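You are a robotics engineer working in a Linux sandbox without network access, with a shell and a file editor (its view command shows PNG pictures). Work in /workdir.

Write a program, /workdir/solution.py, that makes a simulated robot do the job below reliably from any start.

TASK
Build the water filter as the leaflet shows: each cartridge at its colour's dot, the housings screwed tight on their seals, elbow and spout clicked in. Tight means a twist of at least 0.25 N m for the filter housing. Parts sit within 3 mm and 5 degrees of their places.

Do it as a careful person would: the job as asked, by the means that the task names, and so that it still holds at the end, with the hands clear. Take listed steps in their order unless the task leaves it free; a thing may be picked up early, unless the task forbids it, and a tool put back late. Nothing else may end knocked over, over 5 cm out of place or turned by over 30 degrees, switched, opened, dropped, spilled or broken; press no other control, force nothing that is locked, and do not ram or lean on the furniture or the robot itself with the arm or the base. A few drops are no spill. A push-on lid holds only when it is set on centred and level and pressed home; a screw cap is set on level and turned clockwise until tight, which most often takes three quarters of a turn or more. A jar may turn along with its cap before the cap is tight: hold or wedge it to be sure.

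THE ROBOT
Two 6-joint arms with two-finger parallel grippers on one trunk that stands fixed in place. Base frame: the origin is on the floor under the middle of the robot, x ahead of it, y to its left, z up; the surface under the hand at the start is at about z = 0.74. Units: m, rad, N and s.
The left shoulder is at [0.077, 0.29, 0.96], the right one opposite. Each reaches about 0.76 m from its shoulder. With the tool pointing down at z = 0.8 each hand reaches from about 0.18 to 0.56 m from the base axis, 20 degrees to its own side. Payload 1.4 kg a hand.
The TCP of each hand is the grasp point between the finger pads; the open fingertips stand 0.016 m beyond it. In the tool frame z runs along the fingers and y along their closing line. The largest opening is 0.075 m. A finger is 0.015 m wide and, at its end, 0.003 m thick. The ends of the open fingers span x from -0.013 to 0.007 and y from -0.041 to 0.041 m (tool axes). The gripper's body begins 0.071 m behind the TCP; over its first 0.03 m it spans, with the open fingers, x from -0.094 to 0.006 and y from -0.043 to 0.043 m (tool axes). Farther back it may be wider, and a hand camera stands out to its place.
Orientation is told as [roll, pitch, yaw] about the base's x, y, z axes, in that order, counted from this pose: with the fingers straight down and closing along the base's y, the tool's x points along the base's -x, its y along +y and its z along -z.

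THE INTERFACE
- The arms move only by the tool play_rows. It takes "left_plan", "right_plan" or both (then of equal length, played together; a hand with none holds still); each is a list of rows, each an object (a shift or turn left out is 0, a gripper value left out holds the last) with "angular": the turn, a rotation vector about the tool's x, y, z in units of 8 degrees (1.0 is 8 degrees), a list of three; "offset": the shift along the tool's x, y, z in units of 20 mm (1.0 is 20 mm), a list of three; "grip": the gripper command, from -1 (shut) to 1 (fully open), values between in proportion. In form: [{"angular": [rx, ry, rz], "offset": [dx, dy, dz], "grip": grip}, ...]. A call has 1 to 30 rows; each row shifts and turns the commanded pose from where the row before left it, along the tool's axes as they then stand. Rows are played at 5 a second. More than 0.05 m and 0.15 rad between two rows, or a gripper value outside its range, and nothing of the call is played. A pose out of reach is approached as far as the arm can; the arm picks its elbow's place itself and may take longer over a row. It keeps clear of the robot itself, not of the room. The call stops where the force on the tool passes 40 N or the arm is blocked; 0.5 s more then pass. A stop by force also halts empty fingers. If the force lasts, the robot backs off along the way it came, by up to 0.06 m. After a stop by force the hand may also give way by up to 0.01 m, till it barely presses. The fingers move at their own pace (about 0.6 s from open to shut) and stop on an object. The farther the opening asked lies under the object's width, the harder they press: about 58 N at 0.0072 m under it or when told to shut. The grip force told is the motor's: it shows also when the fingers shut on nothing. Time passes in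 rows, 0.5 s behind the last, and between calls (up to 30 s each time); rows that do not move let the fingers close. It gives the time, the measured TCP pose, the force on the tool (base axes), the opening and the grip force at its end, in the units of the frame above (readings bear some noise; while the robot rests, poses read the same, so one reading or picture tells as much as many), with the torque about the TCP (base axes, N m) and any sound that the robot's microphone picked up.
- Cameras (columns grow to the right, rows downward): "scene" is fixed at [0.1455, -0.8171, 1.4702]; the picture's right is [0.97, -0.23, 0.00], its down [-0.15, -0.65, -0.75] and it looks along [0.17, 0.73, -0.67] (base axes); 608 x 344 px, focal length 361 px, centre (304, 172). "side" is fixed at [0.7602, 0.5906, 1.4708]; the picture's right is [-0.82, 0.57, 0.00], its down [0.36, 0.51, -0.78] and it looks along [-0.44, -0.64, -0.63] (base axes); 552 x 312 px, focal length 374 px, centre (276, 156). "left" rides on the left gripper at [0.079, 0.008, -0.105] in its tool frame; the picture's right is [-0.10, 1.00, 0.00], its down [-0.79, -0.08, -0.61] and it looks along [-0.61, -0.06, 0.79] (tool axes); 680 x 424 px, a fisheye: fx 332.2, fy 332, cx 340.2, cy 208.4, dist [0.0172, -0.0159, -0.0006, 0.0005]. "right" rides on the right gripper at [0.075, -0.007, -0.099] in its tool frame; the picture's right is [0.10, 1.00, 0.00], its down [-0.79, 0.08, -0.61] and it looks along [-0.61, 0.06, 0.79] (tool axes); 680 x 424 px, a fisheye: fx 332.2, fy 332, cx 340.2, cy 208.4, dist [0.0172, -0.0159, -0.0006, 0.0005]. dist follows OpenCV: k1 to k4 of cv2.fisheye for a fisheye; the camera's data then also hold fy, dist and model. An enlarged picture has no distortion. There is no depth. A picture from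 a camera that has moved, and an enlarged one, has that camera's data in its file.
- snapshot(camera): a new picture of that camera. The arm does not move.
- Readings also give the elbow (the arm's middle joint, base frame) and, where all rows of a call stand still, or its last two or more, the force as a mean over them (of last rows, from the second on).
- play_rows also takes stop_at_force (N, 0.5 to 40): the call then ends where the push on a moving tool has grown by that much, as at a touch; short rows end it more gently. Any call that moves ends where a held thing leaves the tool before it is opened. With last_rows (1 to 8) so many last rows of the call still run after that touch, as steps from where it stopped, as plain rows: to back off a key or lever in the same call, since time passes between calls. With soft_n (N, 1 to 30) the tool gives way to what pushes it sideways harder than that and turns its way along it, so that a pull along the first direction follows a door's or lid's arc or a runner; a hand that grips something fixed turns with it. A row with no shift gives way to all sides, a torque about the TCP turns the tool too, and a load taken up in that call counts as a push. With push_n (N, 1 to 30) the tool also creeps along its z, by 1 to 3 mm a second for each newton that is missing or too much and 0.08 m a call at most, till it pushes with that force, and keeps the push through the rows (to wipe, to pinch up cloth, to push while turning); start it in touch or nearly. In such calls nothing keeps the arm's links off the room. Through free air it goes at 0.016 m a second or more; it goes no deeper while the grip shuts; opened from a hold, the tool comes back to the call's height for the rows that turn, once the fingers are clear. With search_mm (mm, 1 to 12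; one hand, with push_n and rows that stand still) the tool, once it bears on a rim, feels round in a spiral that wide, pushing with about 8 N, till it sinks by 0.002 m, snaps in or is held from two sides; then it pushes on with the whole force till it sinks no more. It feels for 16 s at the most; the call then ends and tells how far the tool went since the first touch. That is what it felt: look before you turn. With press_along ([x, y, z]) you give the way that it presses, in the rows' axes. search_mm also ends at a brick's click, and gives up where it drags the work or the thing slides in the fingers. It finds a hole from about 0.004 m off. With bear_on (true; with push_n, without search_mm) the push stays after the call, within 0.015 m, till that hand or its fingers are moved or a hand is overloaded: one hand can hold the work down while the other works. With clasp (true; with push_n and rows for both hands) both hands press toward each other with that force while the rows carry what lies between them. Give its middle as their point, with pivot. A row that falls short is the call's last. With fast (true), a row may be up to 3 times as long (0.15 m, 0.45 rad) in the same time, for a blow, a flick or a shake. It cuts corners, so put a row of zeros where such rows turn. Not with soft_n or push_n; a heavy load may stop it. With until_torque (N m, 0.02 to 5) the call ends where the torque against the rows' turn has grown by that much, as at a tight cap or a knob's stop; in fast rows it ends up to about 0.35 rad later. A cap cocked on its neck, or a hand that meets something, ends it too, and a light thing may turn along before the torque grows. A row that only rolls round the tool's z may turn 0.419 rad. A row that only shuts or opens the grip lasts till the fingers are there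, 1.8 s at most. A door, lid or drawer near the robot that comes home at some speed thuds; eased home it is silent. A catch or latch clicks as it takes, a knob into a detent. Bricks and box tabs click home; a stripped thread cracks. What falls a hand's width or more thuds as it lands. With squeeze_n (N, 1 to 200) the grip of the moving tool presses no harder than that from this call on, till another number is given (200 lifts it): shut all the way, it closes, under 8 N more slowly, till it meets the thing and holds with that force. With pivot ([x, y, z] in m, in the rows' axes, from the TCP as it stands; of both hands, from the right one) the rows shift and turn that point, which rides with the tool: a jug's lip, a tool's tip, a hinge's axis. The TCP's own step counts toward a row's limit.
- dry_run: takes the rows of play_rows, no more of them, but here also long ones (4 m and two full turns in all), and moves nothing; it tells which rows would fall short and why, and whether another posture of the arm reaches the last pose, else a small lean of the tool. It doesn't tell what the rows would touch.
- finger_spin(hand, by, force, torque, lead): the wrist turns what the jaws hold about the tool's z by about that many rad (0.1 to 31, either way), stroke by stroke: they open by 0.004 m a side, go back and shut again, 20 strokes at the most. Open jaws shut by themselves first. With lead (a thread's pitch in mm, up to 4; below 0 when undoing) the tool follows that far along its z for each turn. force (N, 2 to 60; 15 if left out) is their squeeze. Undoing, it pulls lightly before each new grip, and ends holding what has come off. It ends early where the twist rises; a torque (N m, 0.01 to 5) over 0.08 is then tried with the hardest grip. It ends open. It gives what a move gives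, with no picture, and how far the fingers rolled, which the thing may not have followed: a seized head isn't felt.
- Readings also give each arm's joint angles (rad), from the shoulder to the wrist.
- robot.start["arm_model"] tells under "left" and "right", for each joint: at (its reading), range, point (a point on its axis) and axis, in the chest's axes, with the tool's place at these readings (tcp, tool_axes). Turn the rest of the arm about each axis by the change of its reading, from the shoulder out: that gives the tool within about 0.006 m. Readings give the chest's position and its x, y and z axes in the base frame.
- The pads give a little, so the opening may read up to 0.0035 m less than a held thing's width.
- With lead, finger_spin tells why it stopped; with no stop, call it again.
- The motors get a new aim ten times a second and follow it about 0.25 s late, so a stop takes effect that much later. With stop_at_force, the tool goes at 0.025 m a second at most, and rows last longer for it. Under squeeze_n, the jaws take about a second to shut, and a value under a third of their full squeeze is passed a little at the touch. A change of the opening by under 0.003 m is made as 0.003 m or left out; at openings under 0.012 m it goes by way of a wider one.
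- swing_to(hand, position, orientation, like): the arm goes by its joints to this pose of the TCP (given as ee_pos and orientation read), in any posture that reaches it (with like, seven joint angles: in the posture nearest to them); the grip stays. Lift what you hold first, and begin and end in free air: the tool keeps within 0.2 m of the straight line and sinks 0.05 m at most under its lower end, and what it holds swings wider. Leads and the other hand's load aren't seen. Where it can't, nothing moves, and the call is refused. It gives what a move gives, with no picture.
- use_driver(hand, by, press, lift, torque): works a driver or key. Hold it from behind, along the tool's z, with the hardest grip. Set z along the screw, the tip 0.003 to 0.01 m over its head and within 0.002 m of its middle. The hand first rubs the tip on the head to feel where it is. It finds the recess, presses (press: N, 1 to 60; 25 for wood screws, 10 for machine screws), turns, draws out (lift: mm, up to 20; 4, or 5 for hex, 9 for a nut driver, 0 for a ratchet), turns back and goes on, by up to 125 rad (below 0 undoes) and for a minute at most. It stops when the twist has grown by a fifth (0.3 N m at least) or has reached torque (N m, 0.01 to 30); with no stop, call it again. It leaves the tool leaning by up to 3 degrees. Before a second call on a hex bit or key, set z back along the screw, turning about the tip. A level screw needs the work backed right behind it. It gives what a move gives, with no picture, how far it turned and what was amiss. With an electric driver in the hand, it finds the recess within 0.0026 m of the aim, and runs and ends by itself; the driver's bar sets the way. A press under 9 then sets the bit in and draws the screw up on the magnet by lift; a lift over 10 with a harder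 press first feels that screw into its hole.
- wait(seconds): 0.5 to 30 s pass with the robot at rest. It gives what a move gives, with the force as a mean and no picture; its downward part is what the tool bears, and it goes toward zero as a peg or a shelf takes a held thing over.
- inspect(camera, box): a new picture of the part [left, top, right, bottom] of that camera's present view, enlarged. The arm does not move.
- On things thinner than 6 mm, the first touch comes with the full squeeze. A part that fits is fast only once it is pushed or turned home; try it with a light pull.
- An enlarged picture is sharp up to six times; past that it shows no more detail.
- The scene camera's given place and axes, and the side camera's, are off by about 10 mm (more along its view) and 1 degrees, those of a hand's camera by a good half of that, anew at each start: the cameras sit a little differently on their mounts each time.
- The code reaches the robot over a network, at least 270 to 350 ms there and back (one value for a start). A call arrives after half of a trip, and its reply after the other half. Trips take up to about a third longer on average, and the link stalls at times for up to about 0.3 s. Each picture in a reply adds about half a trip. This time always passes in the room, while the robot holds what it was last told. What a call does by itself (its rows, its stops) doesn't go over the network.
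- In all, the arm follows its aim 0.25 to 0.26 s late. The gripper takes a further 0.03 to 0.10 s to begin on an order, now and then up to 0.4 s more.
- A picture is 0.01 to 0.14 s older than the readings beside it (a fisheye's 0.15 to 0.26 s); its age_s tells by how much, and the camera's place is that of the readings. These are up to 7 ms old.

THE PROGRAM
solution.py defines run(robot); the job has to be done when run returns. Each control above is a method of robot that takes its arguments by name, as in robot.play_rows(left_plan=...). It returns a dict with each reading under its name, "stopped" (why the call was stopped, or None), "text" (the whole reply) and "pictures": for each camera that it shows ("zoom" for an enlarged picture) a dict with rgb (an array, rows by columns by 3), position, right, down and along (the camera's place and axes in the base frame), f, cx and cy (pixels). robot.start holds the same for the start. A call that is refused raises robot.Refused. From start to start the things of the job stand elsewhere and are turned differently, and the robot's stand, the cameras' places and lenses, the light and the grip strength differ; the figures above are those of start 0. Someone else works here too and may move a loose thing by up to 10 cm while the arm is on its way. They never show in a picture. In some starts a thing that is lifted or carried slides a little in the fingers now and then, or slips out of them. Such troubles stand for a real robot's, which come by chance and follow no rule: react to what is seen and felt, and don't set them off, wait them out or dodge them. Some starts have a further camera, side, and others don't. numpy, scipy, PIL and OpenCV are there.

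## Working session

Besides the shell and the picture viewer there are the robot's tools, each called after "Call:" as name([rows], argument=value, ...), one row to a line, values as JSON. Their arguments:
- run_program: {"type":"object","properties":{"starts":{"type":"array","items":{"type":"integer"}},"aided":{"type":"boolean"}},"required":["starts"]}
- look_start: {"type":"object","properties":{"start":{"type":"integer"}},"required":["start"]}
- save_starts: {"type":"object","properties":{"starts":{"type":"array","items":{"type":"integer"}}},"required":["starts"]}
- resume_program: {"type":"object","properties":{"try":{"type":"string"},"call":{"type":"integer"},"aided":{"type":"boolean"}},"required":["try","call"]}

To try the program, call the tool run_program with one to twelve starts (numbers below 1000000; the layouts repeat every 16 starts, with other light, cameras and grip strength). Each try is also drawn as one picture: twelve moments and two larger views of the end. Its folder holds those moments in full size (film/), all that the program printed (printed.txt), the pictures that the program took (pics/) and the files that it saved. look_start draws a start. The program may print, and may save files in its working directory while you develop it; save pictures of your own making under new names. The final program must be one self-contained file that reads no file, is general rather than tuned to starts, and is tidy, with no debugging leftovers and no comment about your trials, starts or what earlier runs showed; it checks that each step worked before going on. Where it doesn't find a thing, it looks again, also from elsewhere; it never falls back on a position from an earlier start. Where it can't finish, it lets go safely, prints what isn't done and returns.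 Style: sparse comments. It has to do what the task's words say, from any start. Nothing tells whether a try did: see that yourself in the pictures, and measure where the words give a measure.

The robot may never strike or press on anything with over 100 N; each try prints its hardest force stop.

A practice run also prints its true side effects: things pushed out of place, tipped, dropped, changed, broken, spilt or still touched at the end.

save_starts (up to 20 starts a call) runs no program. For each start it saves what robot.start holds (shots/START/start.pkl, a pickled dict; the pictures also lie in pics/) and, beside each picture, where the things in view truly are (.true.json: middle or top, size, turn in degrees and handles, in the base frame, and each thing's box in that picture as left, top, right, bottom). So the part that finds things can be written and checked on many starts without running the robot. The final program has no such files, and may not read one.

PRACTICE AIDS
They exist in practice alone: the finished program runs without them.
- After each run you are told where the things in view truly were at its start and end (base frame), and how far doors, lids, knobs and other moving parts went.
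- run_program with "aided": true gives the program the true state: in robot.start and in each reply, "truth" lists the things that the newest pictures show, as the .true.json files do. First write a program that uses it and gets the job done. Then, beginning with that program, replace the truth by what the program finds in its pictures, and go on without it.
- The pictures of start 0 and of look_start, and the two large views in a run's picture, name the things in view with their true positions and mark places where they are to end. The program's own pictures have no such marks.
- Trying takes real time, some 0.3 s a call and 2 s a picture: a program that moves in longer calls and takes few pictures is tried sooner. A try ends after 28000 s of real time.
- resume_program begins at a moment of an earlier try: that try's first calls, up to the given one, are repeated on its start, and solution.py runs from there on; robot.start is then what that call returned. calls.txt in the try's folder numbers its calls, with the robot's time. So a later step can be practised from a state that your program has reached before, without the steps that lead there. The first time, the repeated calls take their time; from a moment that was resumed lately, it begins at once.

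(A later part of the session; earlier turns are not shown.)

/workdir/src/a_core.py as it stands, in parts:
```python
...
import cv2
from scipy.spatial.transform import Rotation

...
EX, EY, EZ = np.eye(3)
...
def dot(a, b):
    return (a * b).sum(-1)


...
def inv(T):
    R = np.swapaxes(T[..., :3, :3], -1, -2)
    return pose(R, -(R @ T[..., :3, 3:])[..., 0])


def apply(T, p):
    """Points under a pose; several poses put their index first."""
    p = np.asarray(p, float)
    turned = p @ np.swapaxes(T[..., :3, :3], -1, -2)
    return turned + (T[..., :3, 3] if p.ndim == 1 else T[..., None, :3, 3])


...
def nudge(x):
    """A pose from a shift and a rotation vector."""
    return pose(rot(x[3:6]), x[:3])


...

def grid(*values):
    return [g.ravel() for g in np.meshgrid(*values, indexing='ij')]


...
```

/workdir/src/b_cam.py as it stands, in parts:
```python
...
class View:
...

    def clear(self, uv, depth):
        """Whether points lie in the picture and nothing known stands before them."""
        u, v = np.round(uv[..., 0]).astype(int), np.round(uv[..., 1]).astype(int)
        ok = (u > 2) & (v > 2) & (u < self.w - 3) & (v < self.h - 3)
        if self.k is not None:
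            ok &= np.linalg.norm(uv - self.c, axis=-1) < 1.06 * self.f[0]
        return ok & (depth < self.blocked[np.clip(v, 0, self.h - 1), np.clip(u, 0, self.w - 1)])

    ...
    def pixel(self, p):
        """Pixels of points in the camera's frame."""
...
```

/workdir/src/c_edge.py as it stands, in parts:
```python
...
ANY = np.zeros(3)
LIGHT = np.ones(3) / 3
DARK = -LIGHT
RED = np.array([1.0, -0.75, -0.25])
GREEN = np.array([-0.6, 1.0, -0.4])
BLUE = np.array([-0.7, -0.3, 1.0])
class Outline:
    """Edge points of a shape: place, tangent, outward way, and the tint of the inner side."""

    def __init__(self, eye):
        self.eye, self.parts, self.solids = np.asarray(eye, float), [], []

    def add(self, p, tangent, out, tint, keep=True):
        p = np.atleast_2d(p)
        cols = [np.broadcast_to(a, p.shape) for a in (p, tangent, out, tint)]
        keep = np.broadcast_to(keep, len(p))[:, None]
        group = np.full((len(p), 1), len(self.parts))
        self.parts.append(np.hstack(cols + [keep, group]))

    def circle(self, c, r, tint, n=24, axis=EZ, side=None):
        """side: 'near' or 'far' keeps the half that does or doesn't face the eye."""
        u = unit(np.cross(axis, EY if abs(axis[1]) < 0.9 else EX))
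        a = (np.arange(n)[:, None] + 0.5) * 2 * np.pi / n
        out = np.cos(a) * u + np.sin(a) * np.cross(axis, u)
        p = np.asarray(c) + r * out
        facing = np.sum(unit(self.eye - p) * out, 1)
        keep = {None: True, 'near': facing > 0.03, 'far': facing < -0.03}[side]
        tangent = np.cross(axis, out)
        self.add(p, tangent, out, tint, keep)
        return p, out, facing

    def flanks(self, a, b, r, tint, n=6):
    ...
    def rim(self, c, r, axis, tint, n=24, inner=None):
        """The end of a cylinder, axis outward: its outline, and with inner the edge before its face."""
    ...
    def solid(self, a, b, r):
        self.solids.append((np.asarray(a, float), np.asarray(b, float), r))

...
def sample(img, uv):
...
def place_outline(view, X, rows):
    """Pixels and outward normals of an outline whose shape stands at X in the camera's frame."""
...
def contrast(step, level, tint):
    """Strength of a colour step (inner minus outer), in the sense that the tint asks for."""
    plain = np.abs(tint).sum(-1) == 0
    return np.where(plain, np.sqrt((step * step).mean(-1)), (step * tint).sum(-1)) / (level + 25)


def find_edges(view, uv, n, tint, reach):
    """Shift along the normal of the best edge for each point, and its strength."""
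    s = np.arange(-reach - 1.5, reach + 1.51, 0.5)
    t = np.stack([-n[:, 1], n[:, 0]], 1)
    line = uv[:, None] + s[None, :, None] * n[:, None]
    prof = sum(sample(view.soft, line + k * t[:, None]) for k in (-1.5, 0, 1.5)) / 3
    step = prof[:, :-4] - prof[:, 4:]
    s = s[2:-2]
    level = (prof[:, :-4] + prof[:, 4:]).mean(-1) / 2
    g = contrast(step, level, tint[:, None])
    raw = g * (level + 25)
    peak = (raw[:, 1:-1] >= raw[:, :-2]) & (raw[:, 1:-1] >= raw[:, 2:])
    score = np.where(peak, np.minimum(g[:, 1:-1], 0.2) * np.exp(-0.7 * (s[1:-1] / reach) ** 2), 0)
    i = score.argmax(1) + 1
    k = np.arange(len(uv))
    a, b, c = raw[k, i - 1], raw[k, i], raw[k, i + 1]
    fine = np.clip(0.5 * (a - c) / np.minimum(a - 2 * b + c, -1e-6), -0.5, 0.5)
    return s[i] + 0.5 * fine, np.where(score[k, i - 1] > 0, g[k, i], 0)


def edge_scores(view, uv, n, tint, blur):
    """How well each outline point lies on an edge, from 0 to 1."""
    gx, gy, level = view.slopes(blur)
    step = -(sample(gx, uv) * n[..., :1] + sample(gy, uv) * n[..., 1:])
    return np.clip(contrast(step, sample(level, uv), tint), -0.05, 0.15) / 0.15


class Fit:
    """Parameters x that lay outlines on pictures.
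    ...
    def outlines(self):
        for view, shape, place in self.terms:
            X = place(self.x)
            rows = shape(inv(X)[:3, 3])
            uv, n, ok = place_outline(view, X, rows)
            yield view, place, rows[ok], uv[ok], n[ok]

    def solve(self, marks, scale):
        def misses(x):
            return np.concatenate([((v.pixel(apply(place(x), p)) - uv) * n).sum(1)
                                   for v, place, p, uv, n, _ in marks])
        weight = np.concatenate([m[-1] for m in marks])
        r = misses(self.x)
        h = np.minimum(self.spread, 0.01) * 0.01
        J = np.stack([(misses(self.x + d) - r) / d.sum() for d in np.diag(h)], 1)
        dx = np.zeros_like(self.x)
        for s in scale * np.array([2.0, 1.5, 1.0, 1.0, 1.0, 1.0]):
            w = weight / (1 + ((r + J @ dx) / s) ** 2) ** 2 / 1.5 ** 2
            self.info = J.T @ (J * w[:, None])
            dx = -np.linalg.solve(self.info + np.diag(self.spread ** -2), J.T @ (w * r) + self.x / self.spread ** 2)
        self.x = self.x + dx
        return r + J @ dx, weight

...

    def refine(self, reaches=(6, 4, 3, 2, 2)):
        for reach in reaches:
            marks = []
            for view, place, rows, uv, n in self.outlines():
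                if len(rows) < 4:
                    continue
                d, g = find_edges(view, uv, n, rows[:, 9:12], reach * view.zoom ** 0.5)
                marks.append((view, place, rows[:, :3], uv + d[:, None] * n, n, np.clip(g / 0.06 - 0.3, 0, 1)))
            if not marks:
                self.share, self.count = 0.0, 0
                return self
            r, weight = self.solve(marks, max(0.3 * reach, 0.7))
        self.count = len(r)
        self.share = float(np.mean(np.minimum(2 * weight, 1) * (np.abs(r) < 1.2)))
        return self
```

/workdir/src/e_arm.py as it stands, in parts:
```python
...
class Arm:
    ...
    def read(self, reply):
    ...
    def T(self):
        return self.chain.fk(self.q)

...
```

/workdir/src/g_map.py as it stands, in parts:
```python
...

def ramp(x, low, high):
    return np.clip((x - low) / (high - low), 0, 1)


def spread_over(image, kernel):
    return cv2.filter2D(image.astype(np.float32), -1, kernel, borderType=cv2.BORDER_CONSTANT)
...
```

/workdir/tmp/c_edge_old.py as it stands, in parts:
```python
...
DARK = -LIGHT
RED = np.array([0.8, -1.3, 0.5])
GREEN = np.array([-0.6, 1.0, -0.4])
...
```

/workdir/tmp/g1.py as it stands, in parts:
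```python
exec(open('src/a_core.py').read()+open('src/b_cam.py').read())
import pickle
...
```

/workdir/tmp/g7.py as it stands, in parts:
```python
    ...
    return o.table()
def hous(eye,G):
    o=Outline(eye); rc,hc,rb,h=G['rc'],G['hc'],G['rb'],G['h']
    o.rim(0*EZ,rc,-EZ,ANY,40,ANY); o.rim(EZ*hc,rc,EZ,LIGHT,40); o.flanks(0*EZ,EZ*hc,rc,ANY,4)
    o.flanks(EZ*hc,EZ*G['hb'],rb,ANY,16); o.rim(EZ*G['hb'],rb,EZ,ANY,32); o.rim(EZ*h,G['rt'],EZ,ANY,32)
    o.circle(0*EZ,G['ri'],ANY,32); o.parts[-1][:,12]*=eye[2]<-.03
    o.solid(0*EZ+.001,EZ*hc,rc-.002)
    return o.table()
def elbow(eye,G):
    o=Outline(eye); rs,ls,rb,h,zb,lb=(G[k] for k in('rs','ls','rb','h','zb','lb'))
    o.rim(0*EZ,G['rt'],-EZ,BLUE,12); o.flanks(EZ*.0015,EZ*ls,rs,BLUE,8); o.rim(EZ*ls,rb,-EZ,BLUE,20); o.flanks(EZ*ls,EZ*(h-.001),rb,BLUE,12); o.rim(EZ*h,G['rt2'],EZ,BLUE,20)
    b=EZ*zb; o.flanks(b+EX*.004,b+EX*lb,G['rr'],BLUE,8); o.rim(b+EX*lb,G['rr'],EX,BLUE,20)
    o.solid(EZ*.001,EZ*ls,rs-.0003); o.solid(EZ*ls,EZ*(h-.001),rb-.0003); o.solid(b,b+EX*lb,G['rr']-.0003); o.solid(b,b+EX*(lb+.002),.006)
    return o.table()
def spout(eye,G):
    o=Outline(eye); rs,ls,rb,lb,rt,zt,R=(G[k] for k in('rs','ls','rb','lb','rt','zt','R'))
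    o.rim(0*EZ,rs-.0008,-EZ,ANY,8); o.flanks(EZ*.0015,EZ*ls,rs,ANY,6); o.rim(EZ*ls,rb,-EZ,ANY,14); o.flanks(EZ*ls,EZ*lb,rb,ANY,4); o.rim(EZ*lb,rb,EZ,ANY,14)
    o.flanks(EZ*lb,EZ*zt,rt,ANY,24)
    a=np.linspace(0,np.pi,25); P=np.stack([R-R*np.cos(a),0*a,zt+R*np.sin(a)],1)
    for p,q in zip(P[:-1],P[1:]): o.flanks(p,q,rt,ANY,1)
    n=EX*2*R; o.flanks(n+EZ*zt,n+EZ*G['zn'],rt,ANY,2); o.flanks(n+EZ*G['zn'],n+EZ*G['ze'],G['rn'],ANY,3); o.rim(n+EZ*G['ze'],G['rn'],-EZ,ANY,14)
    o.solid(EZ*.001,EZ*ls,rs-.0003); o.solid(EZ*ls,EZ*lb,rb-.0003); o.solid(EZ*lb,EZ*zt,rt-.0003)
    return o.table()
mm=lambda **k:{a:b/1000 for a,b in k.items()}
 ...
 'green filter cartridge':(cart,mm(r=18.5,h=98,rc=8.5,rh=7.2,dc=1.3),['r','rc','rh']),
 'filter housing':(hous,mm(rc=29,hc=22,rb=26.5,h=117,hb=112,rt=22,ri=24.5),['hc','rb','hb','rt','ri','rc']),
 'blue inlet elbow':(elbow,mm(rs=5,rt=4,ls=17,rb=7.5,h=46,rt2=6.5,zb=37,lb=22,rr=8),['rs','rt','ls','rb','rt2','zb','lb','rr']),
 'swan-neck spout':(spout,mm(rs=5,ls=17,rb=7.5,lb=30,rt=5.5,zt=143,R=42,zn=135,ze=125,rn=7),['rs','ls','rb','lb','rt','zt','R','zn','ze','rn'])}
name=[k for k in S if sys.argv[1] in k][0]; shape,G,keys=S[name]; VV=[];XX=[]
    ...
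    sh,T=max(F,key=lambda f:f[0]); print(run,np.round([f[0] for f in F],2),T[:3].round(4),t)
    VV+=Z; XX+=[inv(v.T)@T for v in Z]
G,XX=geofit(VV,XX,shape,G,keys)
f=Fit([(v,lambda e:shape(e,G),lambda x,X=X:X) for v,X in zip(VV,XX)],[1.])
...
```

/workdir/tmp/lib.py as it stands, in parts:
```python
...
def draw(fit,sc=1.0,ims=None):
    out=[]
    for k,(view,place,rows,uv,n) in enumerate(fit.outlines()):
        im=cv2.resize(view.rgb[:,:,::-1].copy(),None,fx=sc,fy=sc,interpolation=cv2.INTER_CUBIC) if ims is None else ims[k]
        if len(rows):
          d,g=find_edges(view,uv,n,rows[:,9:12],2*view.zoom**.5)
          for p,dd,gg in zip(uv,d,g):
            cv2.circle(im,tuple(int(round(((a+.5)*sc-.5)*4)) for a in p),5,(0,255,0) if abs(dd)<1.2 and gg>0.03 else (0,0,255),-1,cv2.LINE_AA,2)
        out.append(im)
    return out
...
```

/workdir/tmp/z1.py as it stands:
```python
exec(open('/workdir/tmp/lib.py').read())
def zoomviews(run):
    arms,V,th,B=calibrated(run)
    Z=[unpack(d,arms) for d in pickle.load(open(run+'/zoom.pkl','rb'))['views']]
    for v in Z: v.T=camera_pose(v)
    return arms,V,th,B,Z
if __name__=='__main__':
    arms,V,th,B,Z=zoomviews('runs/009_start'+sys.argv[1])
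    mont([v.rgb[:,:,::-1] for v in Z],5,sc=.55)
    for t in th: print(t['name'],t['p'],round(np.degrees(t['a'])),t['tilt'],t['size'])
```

View /workdir/tmp/m.png

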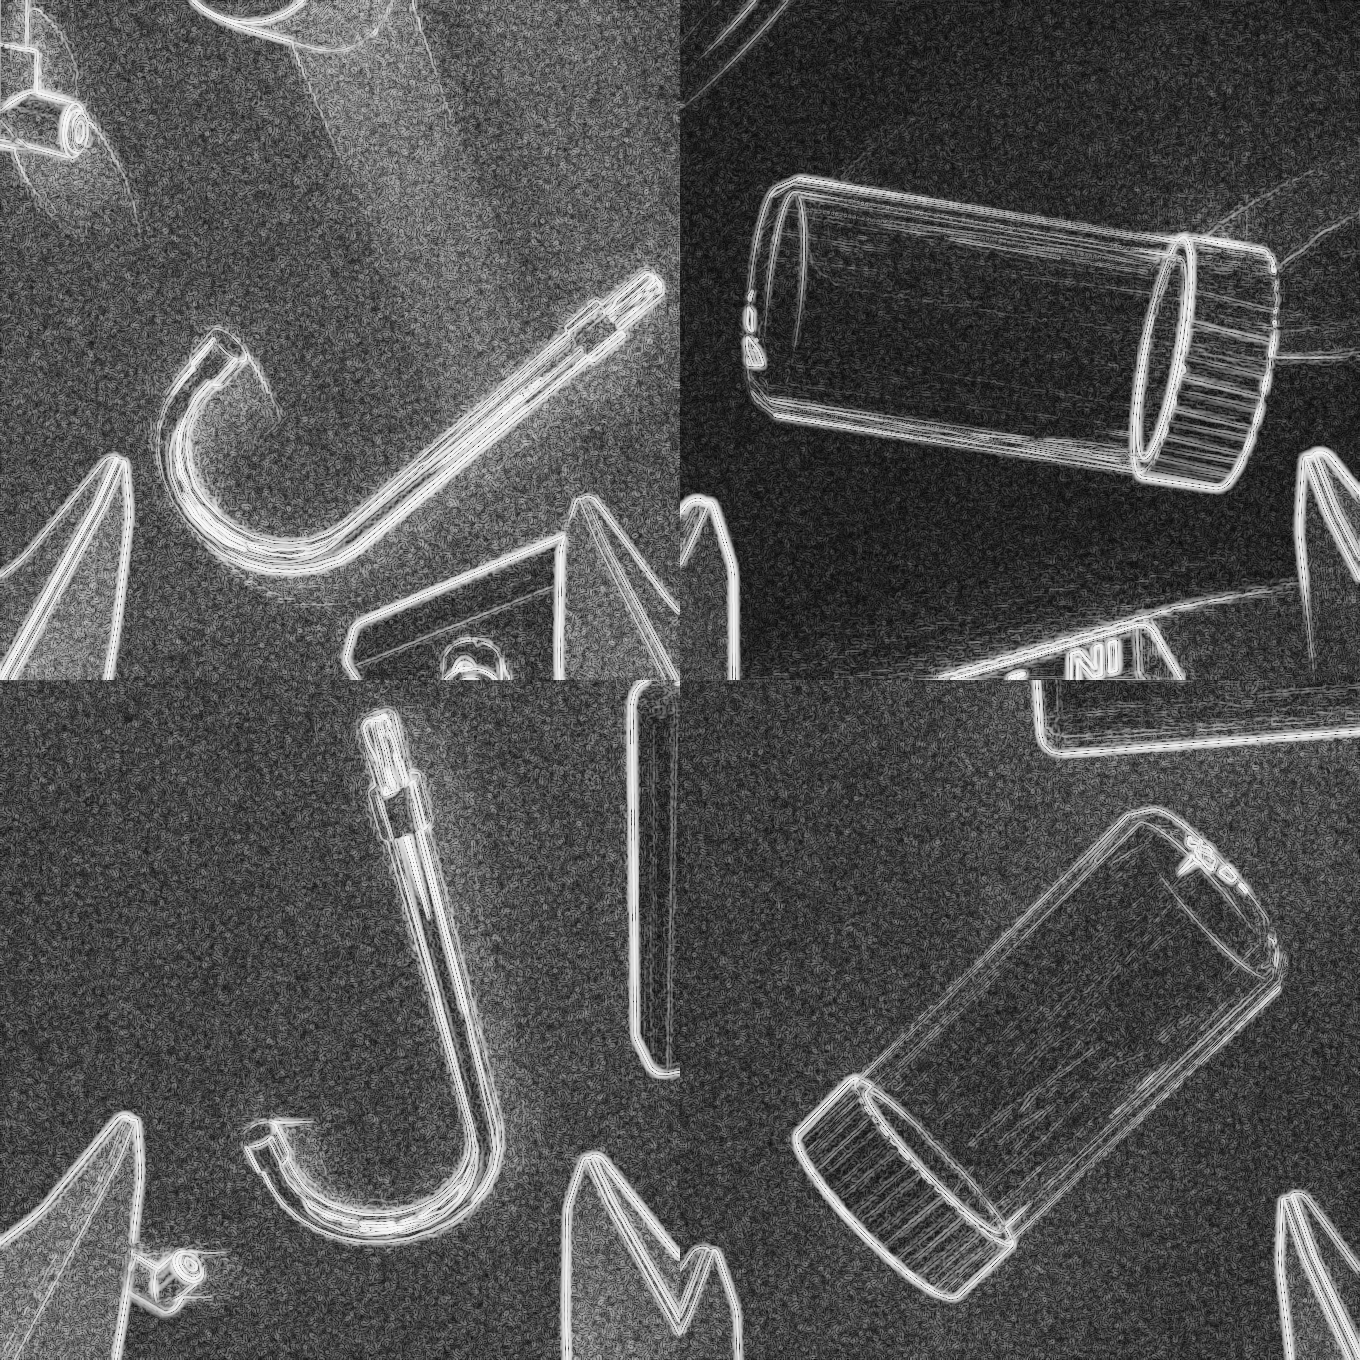

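```bash
cd /workdir && python - <<'E'
s=open('src/a_core.py').read()
s=s.replace("from scipy.spatial.transform import Rotation","from scipy.ndimage import uniform_filter1d\nfrom scipy.spatial.transform import Rotation")
s=s.replace('''def grid(*values):''','''def ramp(x, low, high):
    return np.clip((x - low) / (high - low), 0, 1)


def grid(*values):''')
open('src/a_core.py','w').write(s)
s=open('src/g_map.py').read()
s=s.replace('''def ramp(x, low, high):
    return np.clip((x - low) / (high - low), 0, 1)


''','')
open('src/g_map.py','w').write(s)
s=open('src/b_cam.py').read()
s=s.replace('''    def clear(self''','''    def grain(self):
        if 'grain' not in self.cache:
            step = self.soft[::5, 2:] - self.soft[::5, :-2]
            self.cache['grain'] = float(np.sqrt(np.median((step * step).mean(-1))))
        return self.cache['grain']

    def clear(self''')
open('src/b_cam.py','w').write(s)
s=open('src/c_edge.py').read()
s=s.replace("RED = np.array([1.0, -0.75, -0.25])","RED = np.array([0.8, -1.3, 0.5])")
s=s.replace('''    """Edge points of a shape: place, tangent, outward way, and the tint of the inner side."""
''','''    """Edge points of a shape: place, tangent, outward way, and the tint of the inner side.

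    Faint edges (of chrome or clear plastic) are known by being the outermost sharp ones.
    """
''')
s=s.replace("self.eye, self.parts, self.solids = np.asarray(eye, float), [], []","self.eye, self.parts, self.solids, self.faint = np.asarray(eye, float), [], [], False")
s=s.replace('''        group = np.full((len(p), 1), len(self.parts))
        self.parts.append(np.hstack(cols + [keep, group]))''','''        self.parts.append(np.hstack(cols + [keep, np.full((len(p), 1), self.faint)]))''')
s=s.replace('''    def circle(self, c, r, tint, n=24, axis=EZ, side=None):''','''    def circle(self, c, r, tint, n=24, axis=EZ, side=None, hole=False):''')
s=s.replace("self.add(p, tangent, out, tint, keep)\n        return p, out, facing","self.add(p, tangent, -out if hole else out, tint, keep)\n        return p, out, facing")
old=s[s.index("def find_edges"):s.index("def edge_scores")]
new='''def edge_peaks(view, uv, n, rows, reach):
    """Edges along each point's normal, in half pixels: their exact shifts, and their worth from 0 to 1."""
    half = int(2 * reach) + 15
    s = np.arange(-half, half + 1) / 2
    t = np.stack([-n[:, 1], n[:, 0]], 1)
    line = uv[:, None] + s[None, :, None] * n[:, None]
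    along = (-1.5, 0, 1.5) if view.zoom < 2 else (-3, -1.5, 0, 1.5, 3)
    prof = sum(sample(view.soft, line + k * t[:, None]) for k in along) / len(along)
    step, s = prof[:, :-4] - prof[:, 4:], s[2:-2]
    level = (prof[:, :-4] + prof[:, 4:]).mean(-1) / 2
    g = contrast(step, level, rows[:, None, 9:12])
    raw, worth = g * (level + 25), 0.8 * ramp(g, 0.015, 0.07) + 0.2 * ramp(g, 0.07, 0.25)
    faint = rows[:, 13] > 0
    if faint.any():
        sharp = ((step - uniform_filter1d(step, 17, axis=1))[faint] ** 2).mean(-1)
        busy = sharp / (sharp + 0.3 + (1.3 * view.grain()) ** 2)
        beyond = np.roll(uniform_filter1d(busy, 7, axis=1), -10, axis=1)
        worth[faint] = ramp(busy, 0.3, 0.8) * (1 - 0.75 * ramp(beyond, 0.25, 0.7))
    a, b, c = raw[:, 11:-13], raw[:, 12:-12], raw[:, 13:-11]
    fine = np.clip(0.5 * (a - c) / np.minimum(a - 2 * b + c, -1e-6), -0.5, 0.5)
    return s[12:-12] + 0.5 * fine, worth[:, 12:-12] * (b >= a) * (b >= c)


def best_edges(shifts, worth, expected, reach):
    i = (worth * np.exp(-0.7 * ((shifts - expected) / reach) ** 2)).argmax(1)
    return shifts[np.arange(len(i)), i], worth[np.arange(len(i)), i]


def best_motion(worth, J, reach, rng):
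    """The parameter step, in prior deviations, under which most points come to lie on edges."""
    _, size, ways = np.linalg.svd(J / np.sqrt(len(J)), full_matrices=False)
    ways, size = ways[size > 0.15], size[size > 0.15]
    moves, index = (2 * J @ ways.T).astype(np.float32), np.arange(len(J))
    width = worth.shape[1]
    mean, root = np.zeros(len(ways)), np.diag(np.minimum(1, 0.5 * reach / size))
    for blur in np.geomspace(max(reach / 6, 1), 0.7, 6):
        near = np.exp(-0.5 * (np.arange(-int(5 * blur), int(5 * blur) + 1) / (2 * blur)) ** 2)
        padded = np.pad(worth, ((0, 0), (len(near) // 2,) * 2)).astype(np.float32)
        table = np.max([padded[:, k:k + width] * w for k, w in enumerate(near)], 0)
        table[:, [0, -1]] = 0
        u = mean + rng.normal(size=(700, len(ways))) @ root.T
        at = np.clip(u.astype(np.float32) @ moves.T + width / 2, 0, width - 1).astype(int)
        best = u[np.argsort(0.004 * dot(u, u) - table[index, at].mean(1))[:25]]
        mean = best[:12].mean(0)
        root = np.linalg.cholesky(np.atleast_2d(np.cov(best.T)) + np.diag(np.minimum(0.4 * blur / size, 0.3) ** 2))
    return best[:3].mean(0) @ ways


'''
s=s.replace(old,new)
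s=s.replace('''    def solve(self, marks, scale):
        def misses(x):
            return np.concatenate([((v.pixel(apply(place(x), p)) - uv) * n).sum(1)
                                   for v, place, p, uv, n, _ in marks])
        weight = np.concatenate([m[-1] for m in marks])
        r = misses(self.x)
        h = np.minimum(self.spread, 0.01) * 0.01
        J = np.stack([(misses(self.x + d) - r) / d.sum() for d in np.diag(h)], 1)
        dx = np.zeros_like(self.x)
''','''    def misses(self, view, place, p, uv, n):
        """How far points lie beyond their marks, and how that changes with the parameters."""
        h = np.minimum(self.spread, 0.01) * 0.01
        X = np.array([place(self.x + d) for d in np.vstack([0 * h, np.diag(h)])])
        r = dot(view.pixel(apply(X, p)) - uv, n)
        return r[0], (r[1:] - r[0]).T / h

    def solve(self, marks, scale):
        r, J = (np.concatenate(each) for each in zip(*(self.misses(*mark[:-1]) for mark in marks)))
        weight = np.concatenate([mark[-1] for mark in marks])
        dx = np.zeros_like(self.x)
''')
s=s.replace('''    def refine(self, reaches''','''    def search(self, reach):
        """Tries many poses in each picture, up to about this many pixels off."""
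        marks, rng = [], np.random.default_rng(0)
        for view, place, rows, uv, n in self.outlines():
            if len(rows) >= 8:
                shifts, worth = edge_peaks(view, uv, n, rows, reach * view.zoom)
                J = self.misses(view, place, rows[:, :3], uv, n)[1] * self.spread
                expected = J @ best_motion(worth, J, reach * view.zoom, rng)
                d, weight = best_edges(shifts, worth, expected[:, None], 1.5)
                marks.append((view, place, rows[:, :3], uv + d[:, None] * n, n, weight * (np.abs(d - expected) < 3)))
        if marks:
            self.solve(marks, 0.5 * reach)
            self.solve(marks, 2.0)
        return self

    def refine(self, reaches''')
s=s.replace('''                d, g = find_edges(view, uv, n, rows[:, 9:12], reach * view.zoom ** 0.5)
                marks.append((view, place, rows[:, :3], uv + d[:, None] * n, n, np.clip(g / 0.06 - 0.3, 0, 1)))''','''                far = reach * view.zoom ** 0.5
                d, weight = best_edges(*edge_peaks(view, uv, n, rows, far), 0, far)
                marks.append((view, place, rows[:, :3], uv + d[:, None] * n, n, weight))''')
open('src/c_edge.py','w').write(s)
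for f in('tmp/lib.py',):
    s=open(f).read()
    s=s.replace("d,g=find_edges(view,uv,n,rows[:,9:12],2*view.zoom**.5)","d,g=best_edges(*edge_peaks(view,uv,n,rows,2*view.zoom**.5),0,2*view.zoom**.5)").replace("gg>0.03","gg>0.25")
    open(f,'w').write(s)
E
cat > tmp/geo.py <<'E'
def geofit(views, Xs, shape, G, keys, reaches=(5,4,3,3,2,2,2,2), prior=None):
    """joint fit of geometry keys and per-view poses (prior about the initial pose)"""
    G=dict(G); X0=list(Xs); xs=[np.zeros(6) for _ in Xs]; P=np.diag(np.array([.003]*3+[.03]*3)**-2.0)
    for reach in reaches:
        K=len(keys); S=np.zeros((K,K)); g=np.zeros(K); store=[]; tot=[]
        for v,Xa,x in zip(views,X0,xs):
            X=Xa@nudge(x)
            eye=inv(X)[:3,3]; rows=shape(eye,G); uv,n,ok=place_outline(v,X,rows); far=reach*v.zoom**.5
            d,st=best_edges(*edge_peaks(v,uv[ok],n[ok],rows[ok],far),0,far)
            n=n[ok]; uv=uv[ok]; r=-d
            w=st/(1+(r/max(.4*reach,.7))**2)**2
            Jp=np.stack([((v.pixel(apply(Xa@nudge(x+e),rows[ok,:3]))-uv)*n).sum(1)/1e-5 for e in np.eye(6)*1e-5],1)
            Jg=np.stack([((v.pixel(apply(X,shape(eye,{**G,k:G[k]+1e-5})[ok,:3]))-uv)*n).sum(1)/1e-5 for k in keys],1)
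            A=Jp.T@(Jp*w[:,None])+P; Bm=Jp.T@(Jg*w[:,None]); a=Jp.T@(w*r)+P@x
            Ai=np.linalg.inv(A)
            S+=Jg.T@(Jg*w[:,None])-Bm.T@Ai@Bm; g+=Jg.T@(w*r)-Bm.T@Ai@a
            store.append((Ai,Bm,a)); tot.append(np.mean((abs(r)<1.2)&(st>.25)))
        dg=-np.linalg.solve(S+np.eye(K)/.001**2,g)
        for k,x in zip(keys,dg): G[k]+=x
        xs=[x-Ai@(a+Bm@dg) for x,(Ai,Bm,a) in zip(xs,store)]
    print(round(np.mean(tot),3),{k:round(float(G[k])*1000,2) for k in G})
    return G,[X@nudge(x) for X,x in zip(X0,xs)]
E
python - <<'E'
s=open('/workdir/tmp/g7.py').read()
a=s.index("def hous"); b=s.index("def elbow")
s=s[:a]+'''def hous(eye,G):
    o=Outline(eye); rc,hc,rb,h=G['rc'],G['hc'],G['rb'],G['h']
    o.rim(0*EZ,rc,-EZ,ANY,40,ANY); o.rim(EZ*hc,rc,EZ,LIGHT,40,ANY); o.flanks(0*EZ,EZ*hc,rc,ANY,4)
    o.flanks(EZ*(hc+.003),EZ*G['hb'],G['ri'],BLUE,12)
    o.circle(EZ*hc,G['rj'],ANY,32); o.parts[-1][:,12]*=eye[2]>.04
    o.circle(0*EZ,G['rk'],ANY,32); o.parts[-1][:,12]*=eye[2]<-.03
    o.faint=True
    o.flanks(EZ*hc,EZ*G['hb'],rb,ANY,16)
    if eye[2]>G['hb']+.7*np.hypot(*eye[:2]): o.rim(EZ*G['hb'],rb,EZ,ANY,32)
    else: o.rim(EZ*h,G['rt'],EZ,ANY,32)
    o.solid(EZ*.001,EZ*hc,rc-.002)
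    return o.table()
'''+s[b:]
s=s.replace("mm(rc=29,hc=22,rb=26.5,h=117,hb=112,rt=22,ri=24.5),['hc','rb','hb','rt','ri','rc']","mm(rc=29,hc=20,rb=27.5,h=117,hb=112,rt=24,ri=24.5,rj=24.5,rk=24.5),['hc','rb','hb','rt','ri','rc','rj','rk']")
s=s.replace("    o.rim(0*EZ,rs-.0008","    o.faint=True; o.rim(0*EZ,rs-.001").replace("mm(rs=5,ls=17,rb=7.5,lb=30,rt=5.5,zt=143,R=42,zn=135,ze=125,rn=7),['rs','ls','rb','lb','rt','zt','R','zn','ze','rn']","mm(rs=5,ls=17.5,rb=7.5,lb=30,rt=6,zt=141,R=42,zn=131,ze=121,rn=7.5),['rs','ls','rb','lb','rt','zt','zn','ze','rn']")
s=s.replace("VV+=Z; XX+=[inv(v.T)@T for v in Z]","""VV+=Z
    for v in Z:
        X=inv(v.T)@T; t0=time.time(); f=Fit([(v,lambda e:shape(e,G),lambda x:X@nudge(x))],[.003]*3+[.015]*3).search(8).refine((3,2)); XX.append(X@nudge(f.x)); print(round(f.share,2),f.x*1000,round(time.time()-t0,2))""")
open('/workdir/tmp/g7.py','w').write(s)
E
for k in spout hous; do python tmp/g7.py $k | grep -v "^ \[" | cut -c1-200; cp tmp/m.png tmp/m_$k.png; done
```

```text
21 [0.23 0.45 0.11 0.14 0.23 0.19 0.14 0.15] [[-0.0173 -0.0082  0.9998  0.4049]
0.48 [ -0.5248   1.8214   2.308   -4.9403 -18.8936   1.3219] 0.03
0.62 [ 0.9071 -0.0853  3.7269 -5.2822 -6.864   7.4585] 0.02
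0.54 [ 0.8927  0.1918  3.7814 -4.475  -7.4385  5.9157] 0.02
0.62 [ 0.8798  0.3033  3.6329 -7.9646 -6.8833  0.3398] 0.02
0.55 [ 0.8189  0.2183  3.5147 -5.3677 -7.3393  5.9517] 0.02
23 [0.2  0.32 0.1  0.12 0.19 0.15 0.12 0.11] [[ 0.0925  0.0187  0.9955  0.3656]
0.41 [ 0.4152  0.0715  0.1481  1.0662 -5.1495  0.1624] 0.02
0.35 [ -0.3019  -1.1916  -0.6632   1.1431 -12.7922  -5.6855] 0.02
0.42 [-0.9469  2.4415 -0.6242 -6.2521 -1.0069  0.5037] 0.02
0.46 [-1.166   2.4528  0.1134 -5.4893 -7.4462  3.806 ] 0.02
0.39 [ 1.5825  1.3927  0.0491 -3.4884  1.3555  0.6906] 0.02
0.638 {'rs': 5.52, 'ls': 17.84, 'rb': 7.99, 'lb': 30.34, 'rt': 6.52, 'zt': 140.39, 'R': 42.0, 'zn': 131.0, 'ze': 120.53, 'rn': 8.31}
21 [0.02 0.41 0.04 0.16] [[ 0.6481 -0.0039 -0.7615  0.4802]
0.6 [ 0.019   0.4141 -0.1106  2.6519 -2.984  -0.0006] 0.02
0.38 [-1.1244  0.0934 -2.3908  0.4003  1.7841 -0.0008] 0.02
0.53 [ 0.0569  0.2585  0.1126 -0.2953 -2.1002 -0.0013] 0.02
0.59 [ 0.9813  1.0666 -0.7624  2.1425  0.4706 -0.0018] 0.02
0.62 [-0.0773 -0.2901 -0.124  -3.3212  0.9921 -0.0019] 0.02
23 [0.04 0.36 0.03 0.16] [[ 0.648  -0.0033 -0.7616  0.5222]
0.67 [-1.5188 -0.402   2.0227 -2.4081  9.1165 -0.0066] 0.02
0.6 [-2.9363  1.0352  0.2953 -0.1646 14.5228 -0.0007] 0.02
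0.57 [0.4406 1.2867 0.2625 5.0502 7.3359 0.002 ] 0.02
0.6 [ 0.2606  1.7752  1.7959  4.9355  7.3234 -0.0001] 0.02
0.6 [-2.3991  1.7954 -1.3675 -4.1184 10.6528 -0.0058] 0.02
0.669 {'rc': 29.15, 'hc': 19.89, 'rb': 27.99, 'h': 117.0, 'hb': 112.0, 'rt': 24.29, 'ri': 24.6, 'rj': 24.65, 'rk': 26.06}
```

```bash
cd /workdir && python -c "
import cv2,numpy as np
a=cv2.imread('tmp/m_spout.png');b=cv2.imread('tmp/m_hous.png')
cv2.imwrite('tmp/m.png',np.vstack([a[:, :1360],b[680:,:1360]]))"
```

```text
(no output)
```

View /workdir/tmp/m.png

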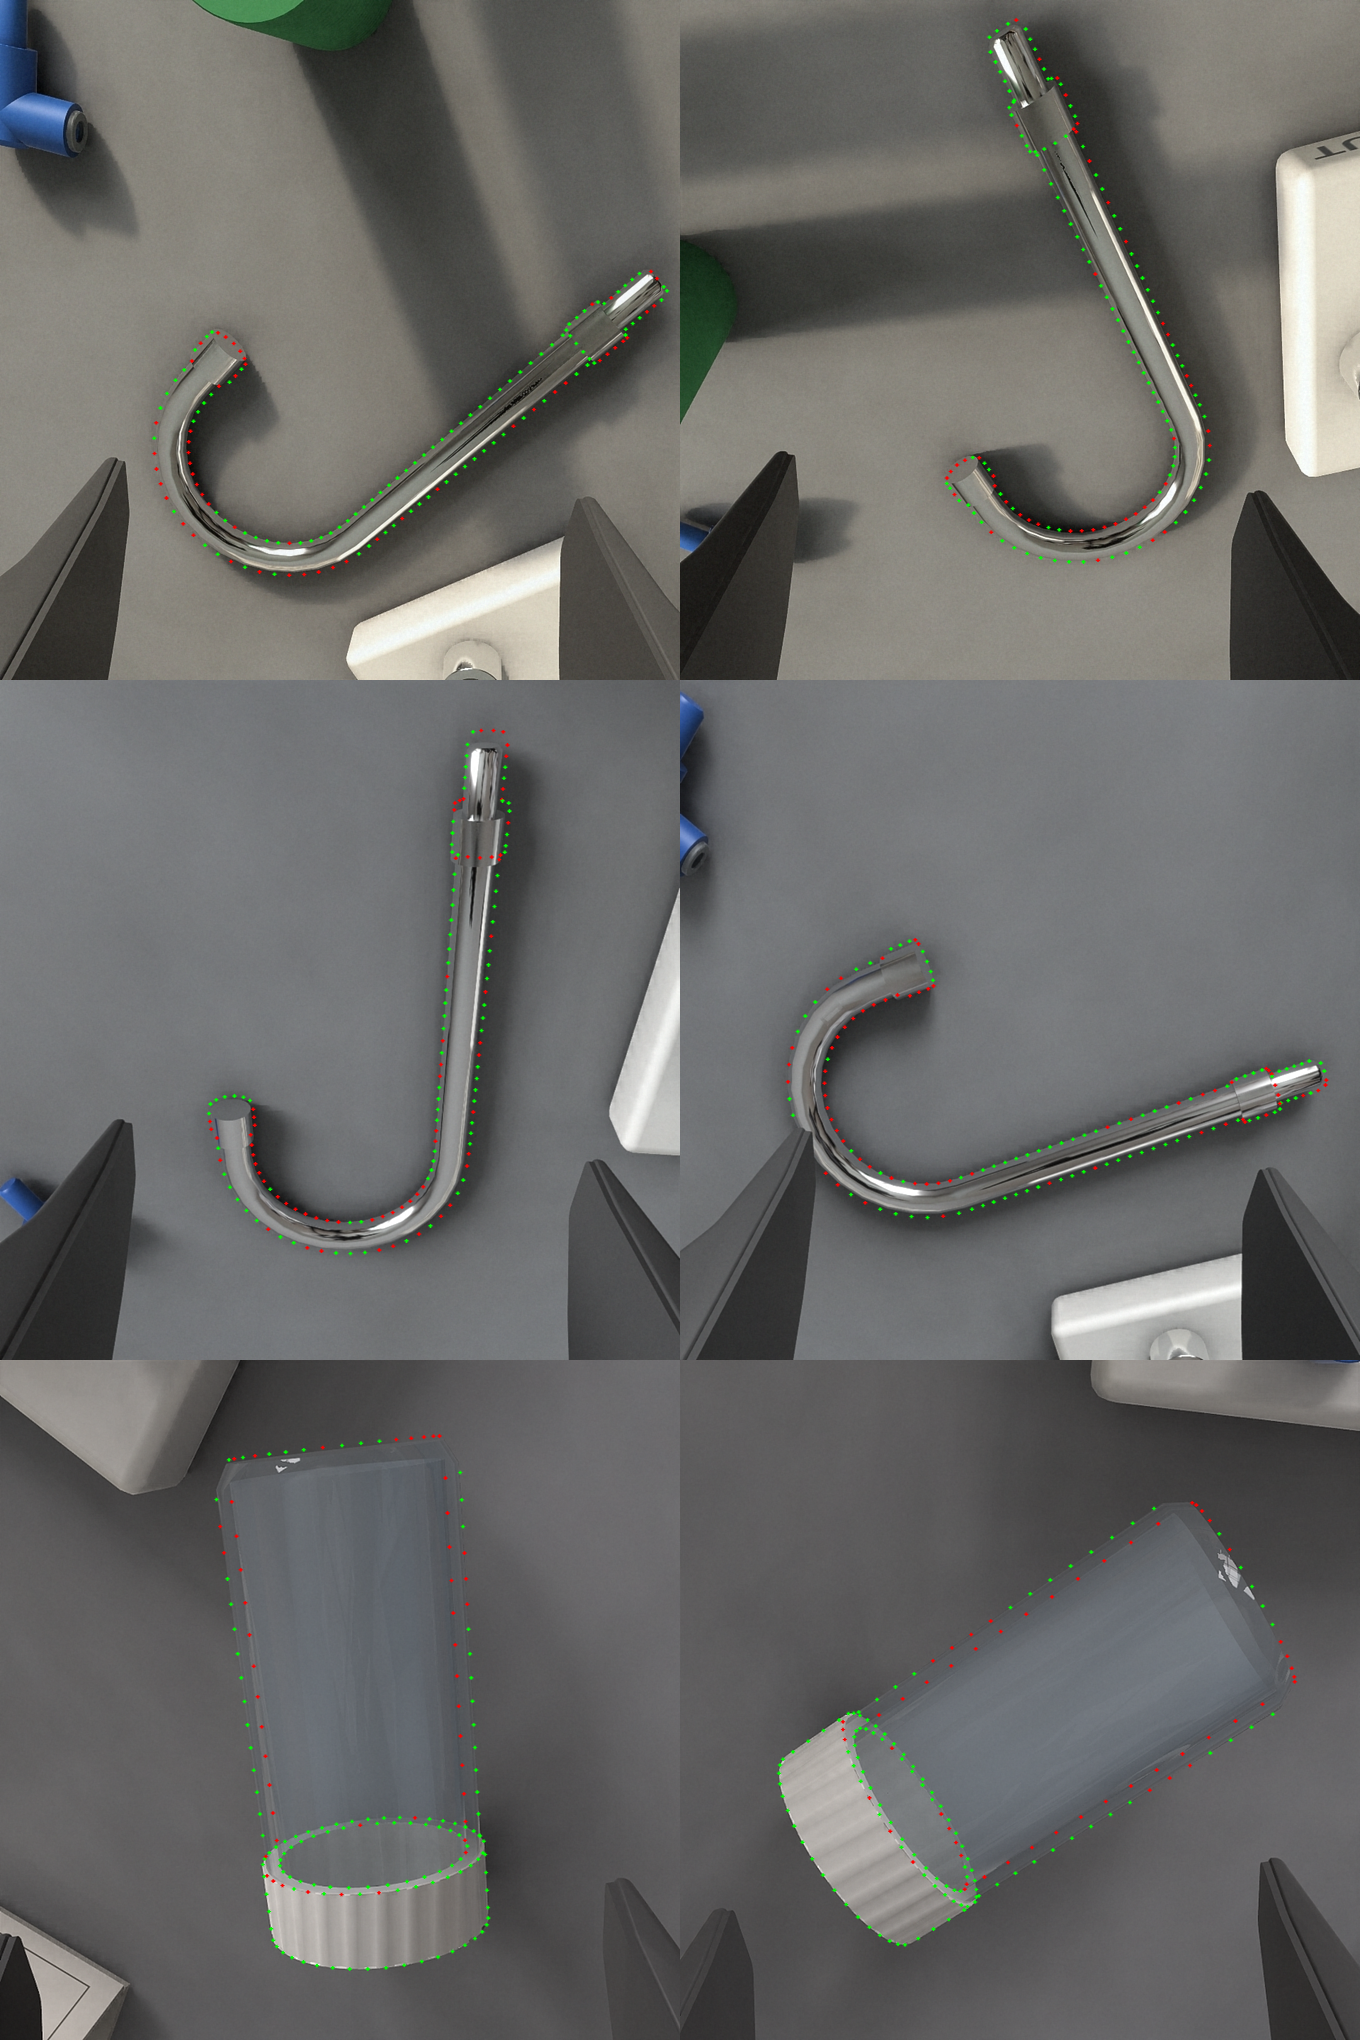

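```bash
cd /workdir && python - <<'E'
s=open('src/a_core.py').read()
s=s.replace("import uniform_filter1d","import maximum_filter1d, minimum_filter1d")
open('src/a_core.py','w').write(s)
s=open('src/c_edge.py').read()
a=s.index("        sharp = ((step"); b=s.index("    a, b, c = raw[:, 11")
s=s[:a]+'''        sharp = raw[faint] - minimum_filter1d(raw[faint], 15, axis=1)
        beyond = np.roll(maximum_filter1d(sharp, 9, axis=1), -9, axis=1)
        noise = 0.5 + 0.6 * view.grain()
        worth[faint] = ramp(sharp / noise, 0.8, 2.5) * (1 - 0.7 * ramp(beyond / (noise + 0.15 * sharp), 1, 2))
'''+s[b:]
open('src/c_edge.py','w').write(s)
E
for k in spout hous; do python tmp/g7.py $k | grep -v "^ \[" | cut -c1-200; cp tmp/m.png tmp/m_$k.png; done;python -c "
import cv2,numpy as np
a=cv2.imread('tmp/m_spout.png');b=cv2.imread('tmp/m_hous.png')
cv2.imwrite('tmp/m.png',np.vstack([a[680:],b[680:]]))"
```

```text
21 [0.4  0.61 0.15 0.18 0.35 0.22 0.17 0.17] [[-0.0101 -0.0045  0.9999  0.4047]
0.64 [-1.2706  3.3398  2.4543 -8.1255  1.9655  2.2014] 0.02
0.66 [ 0.135   0.7035  1.0287  1.3513  0.0796 -5.0271] 0.02
0.68 [ 0.0651  0.7524  0.8218  3.8177 -0.2199 -8.6928] 0.02
0.69 [ 0.0891  0.7333  1.0216  2.0849 -0.485  -8.991 ] 0.02
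0.64 [ 0.0486  0.7518  0.0955  5.6485 -1.1638 -2.77  ] 0.02
23 [0.22 0.4  0.1  0.09 0.22 0.16 0.11 0.08] [[ 0.0989  0.004   0.9951  0.3668]
0.56 [ 1.3906 -0.2488  0.2692 -0.3156 -9.0938 -3.1793] 0.03
0.64 [  2.9333   1.5494   2.4802  -4.8282 -12.5649  10.6568] 0.02
0.78 [-0.6279  1.7136 -0.9357 -8.0014 -1.8122  2.6519] 0.02
0.61 [-0.0384  1.4534 -0.0172 -6.1264 -3.7052 -0.3641] 0.02
0.56 [ 2.0004  3.522   0.3036 -9.0076 -1.172   3.9874] 0.02
0.721 {'rs': 4.96, 'ls': 17.95, 'rb': 7.45, 'lb': 30.42, 'rt': 5.92, 'zt': 141.31, 'R': 42.0, 'zn': 131.0, 'ze': 119.98, 'rn': 7.51}
21 [0.03 0.4  0.03 0.15] [[ 0.6468 -0.0059 -0.7626  0.4803]
0.63 [ 0.9399 -1.044  -0.3337 -1.5888 -2.6717 -0.0014] 0.02
0.41 [-1.1948  0.1732 -2.3322 -2.2065  3.3911 -0.0005] 0.02
0.6 [-0.2818 -0.0454  0.1702 -3.3099 -1.1955 -0.0009] 0.02
0.57 [ 0.9542  0.8379 -0.7236 -0.76    2.329  -0.0013] 0.02
0.62 [-0.1953 -0.1734  0.0263 -5.701   8.7864 -0.0037] 0.02
23 [0.03 0.32 0.03 0.16] [[ 0.6442 -0.0098 -0.7648  0.5224]
0.64 [ -0.7591  -1.8618   1.5406 -11.8492  10.8774  -0.0036] 0.02
0.59 [ -2.968   -1.0225   0.2004 -10.8908  19.5743  -0.0019] 0.02
0.63 [-0.179   0.0705  0.0818 -6.7841  9.7454 -0.003 ] 0.02
0.61 [-0.0663  0.9357  1.0083 -8.4508  7.0892 -0.0026] 0.02
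0.59 [-1.9333  0.7515 -0.9981 -9.7204 16.8098  0.    ] 0.02
0.733 {'rc': 29.33, 'hc': 20.01, 'rb': 28.18, 'h': 117.0, 'hb': 112.0, 'rt': 24.98, 'ri': 24.74, 'rj': 24.79, 'rk': 26.22}
```

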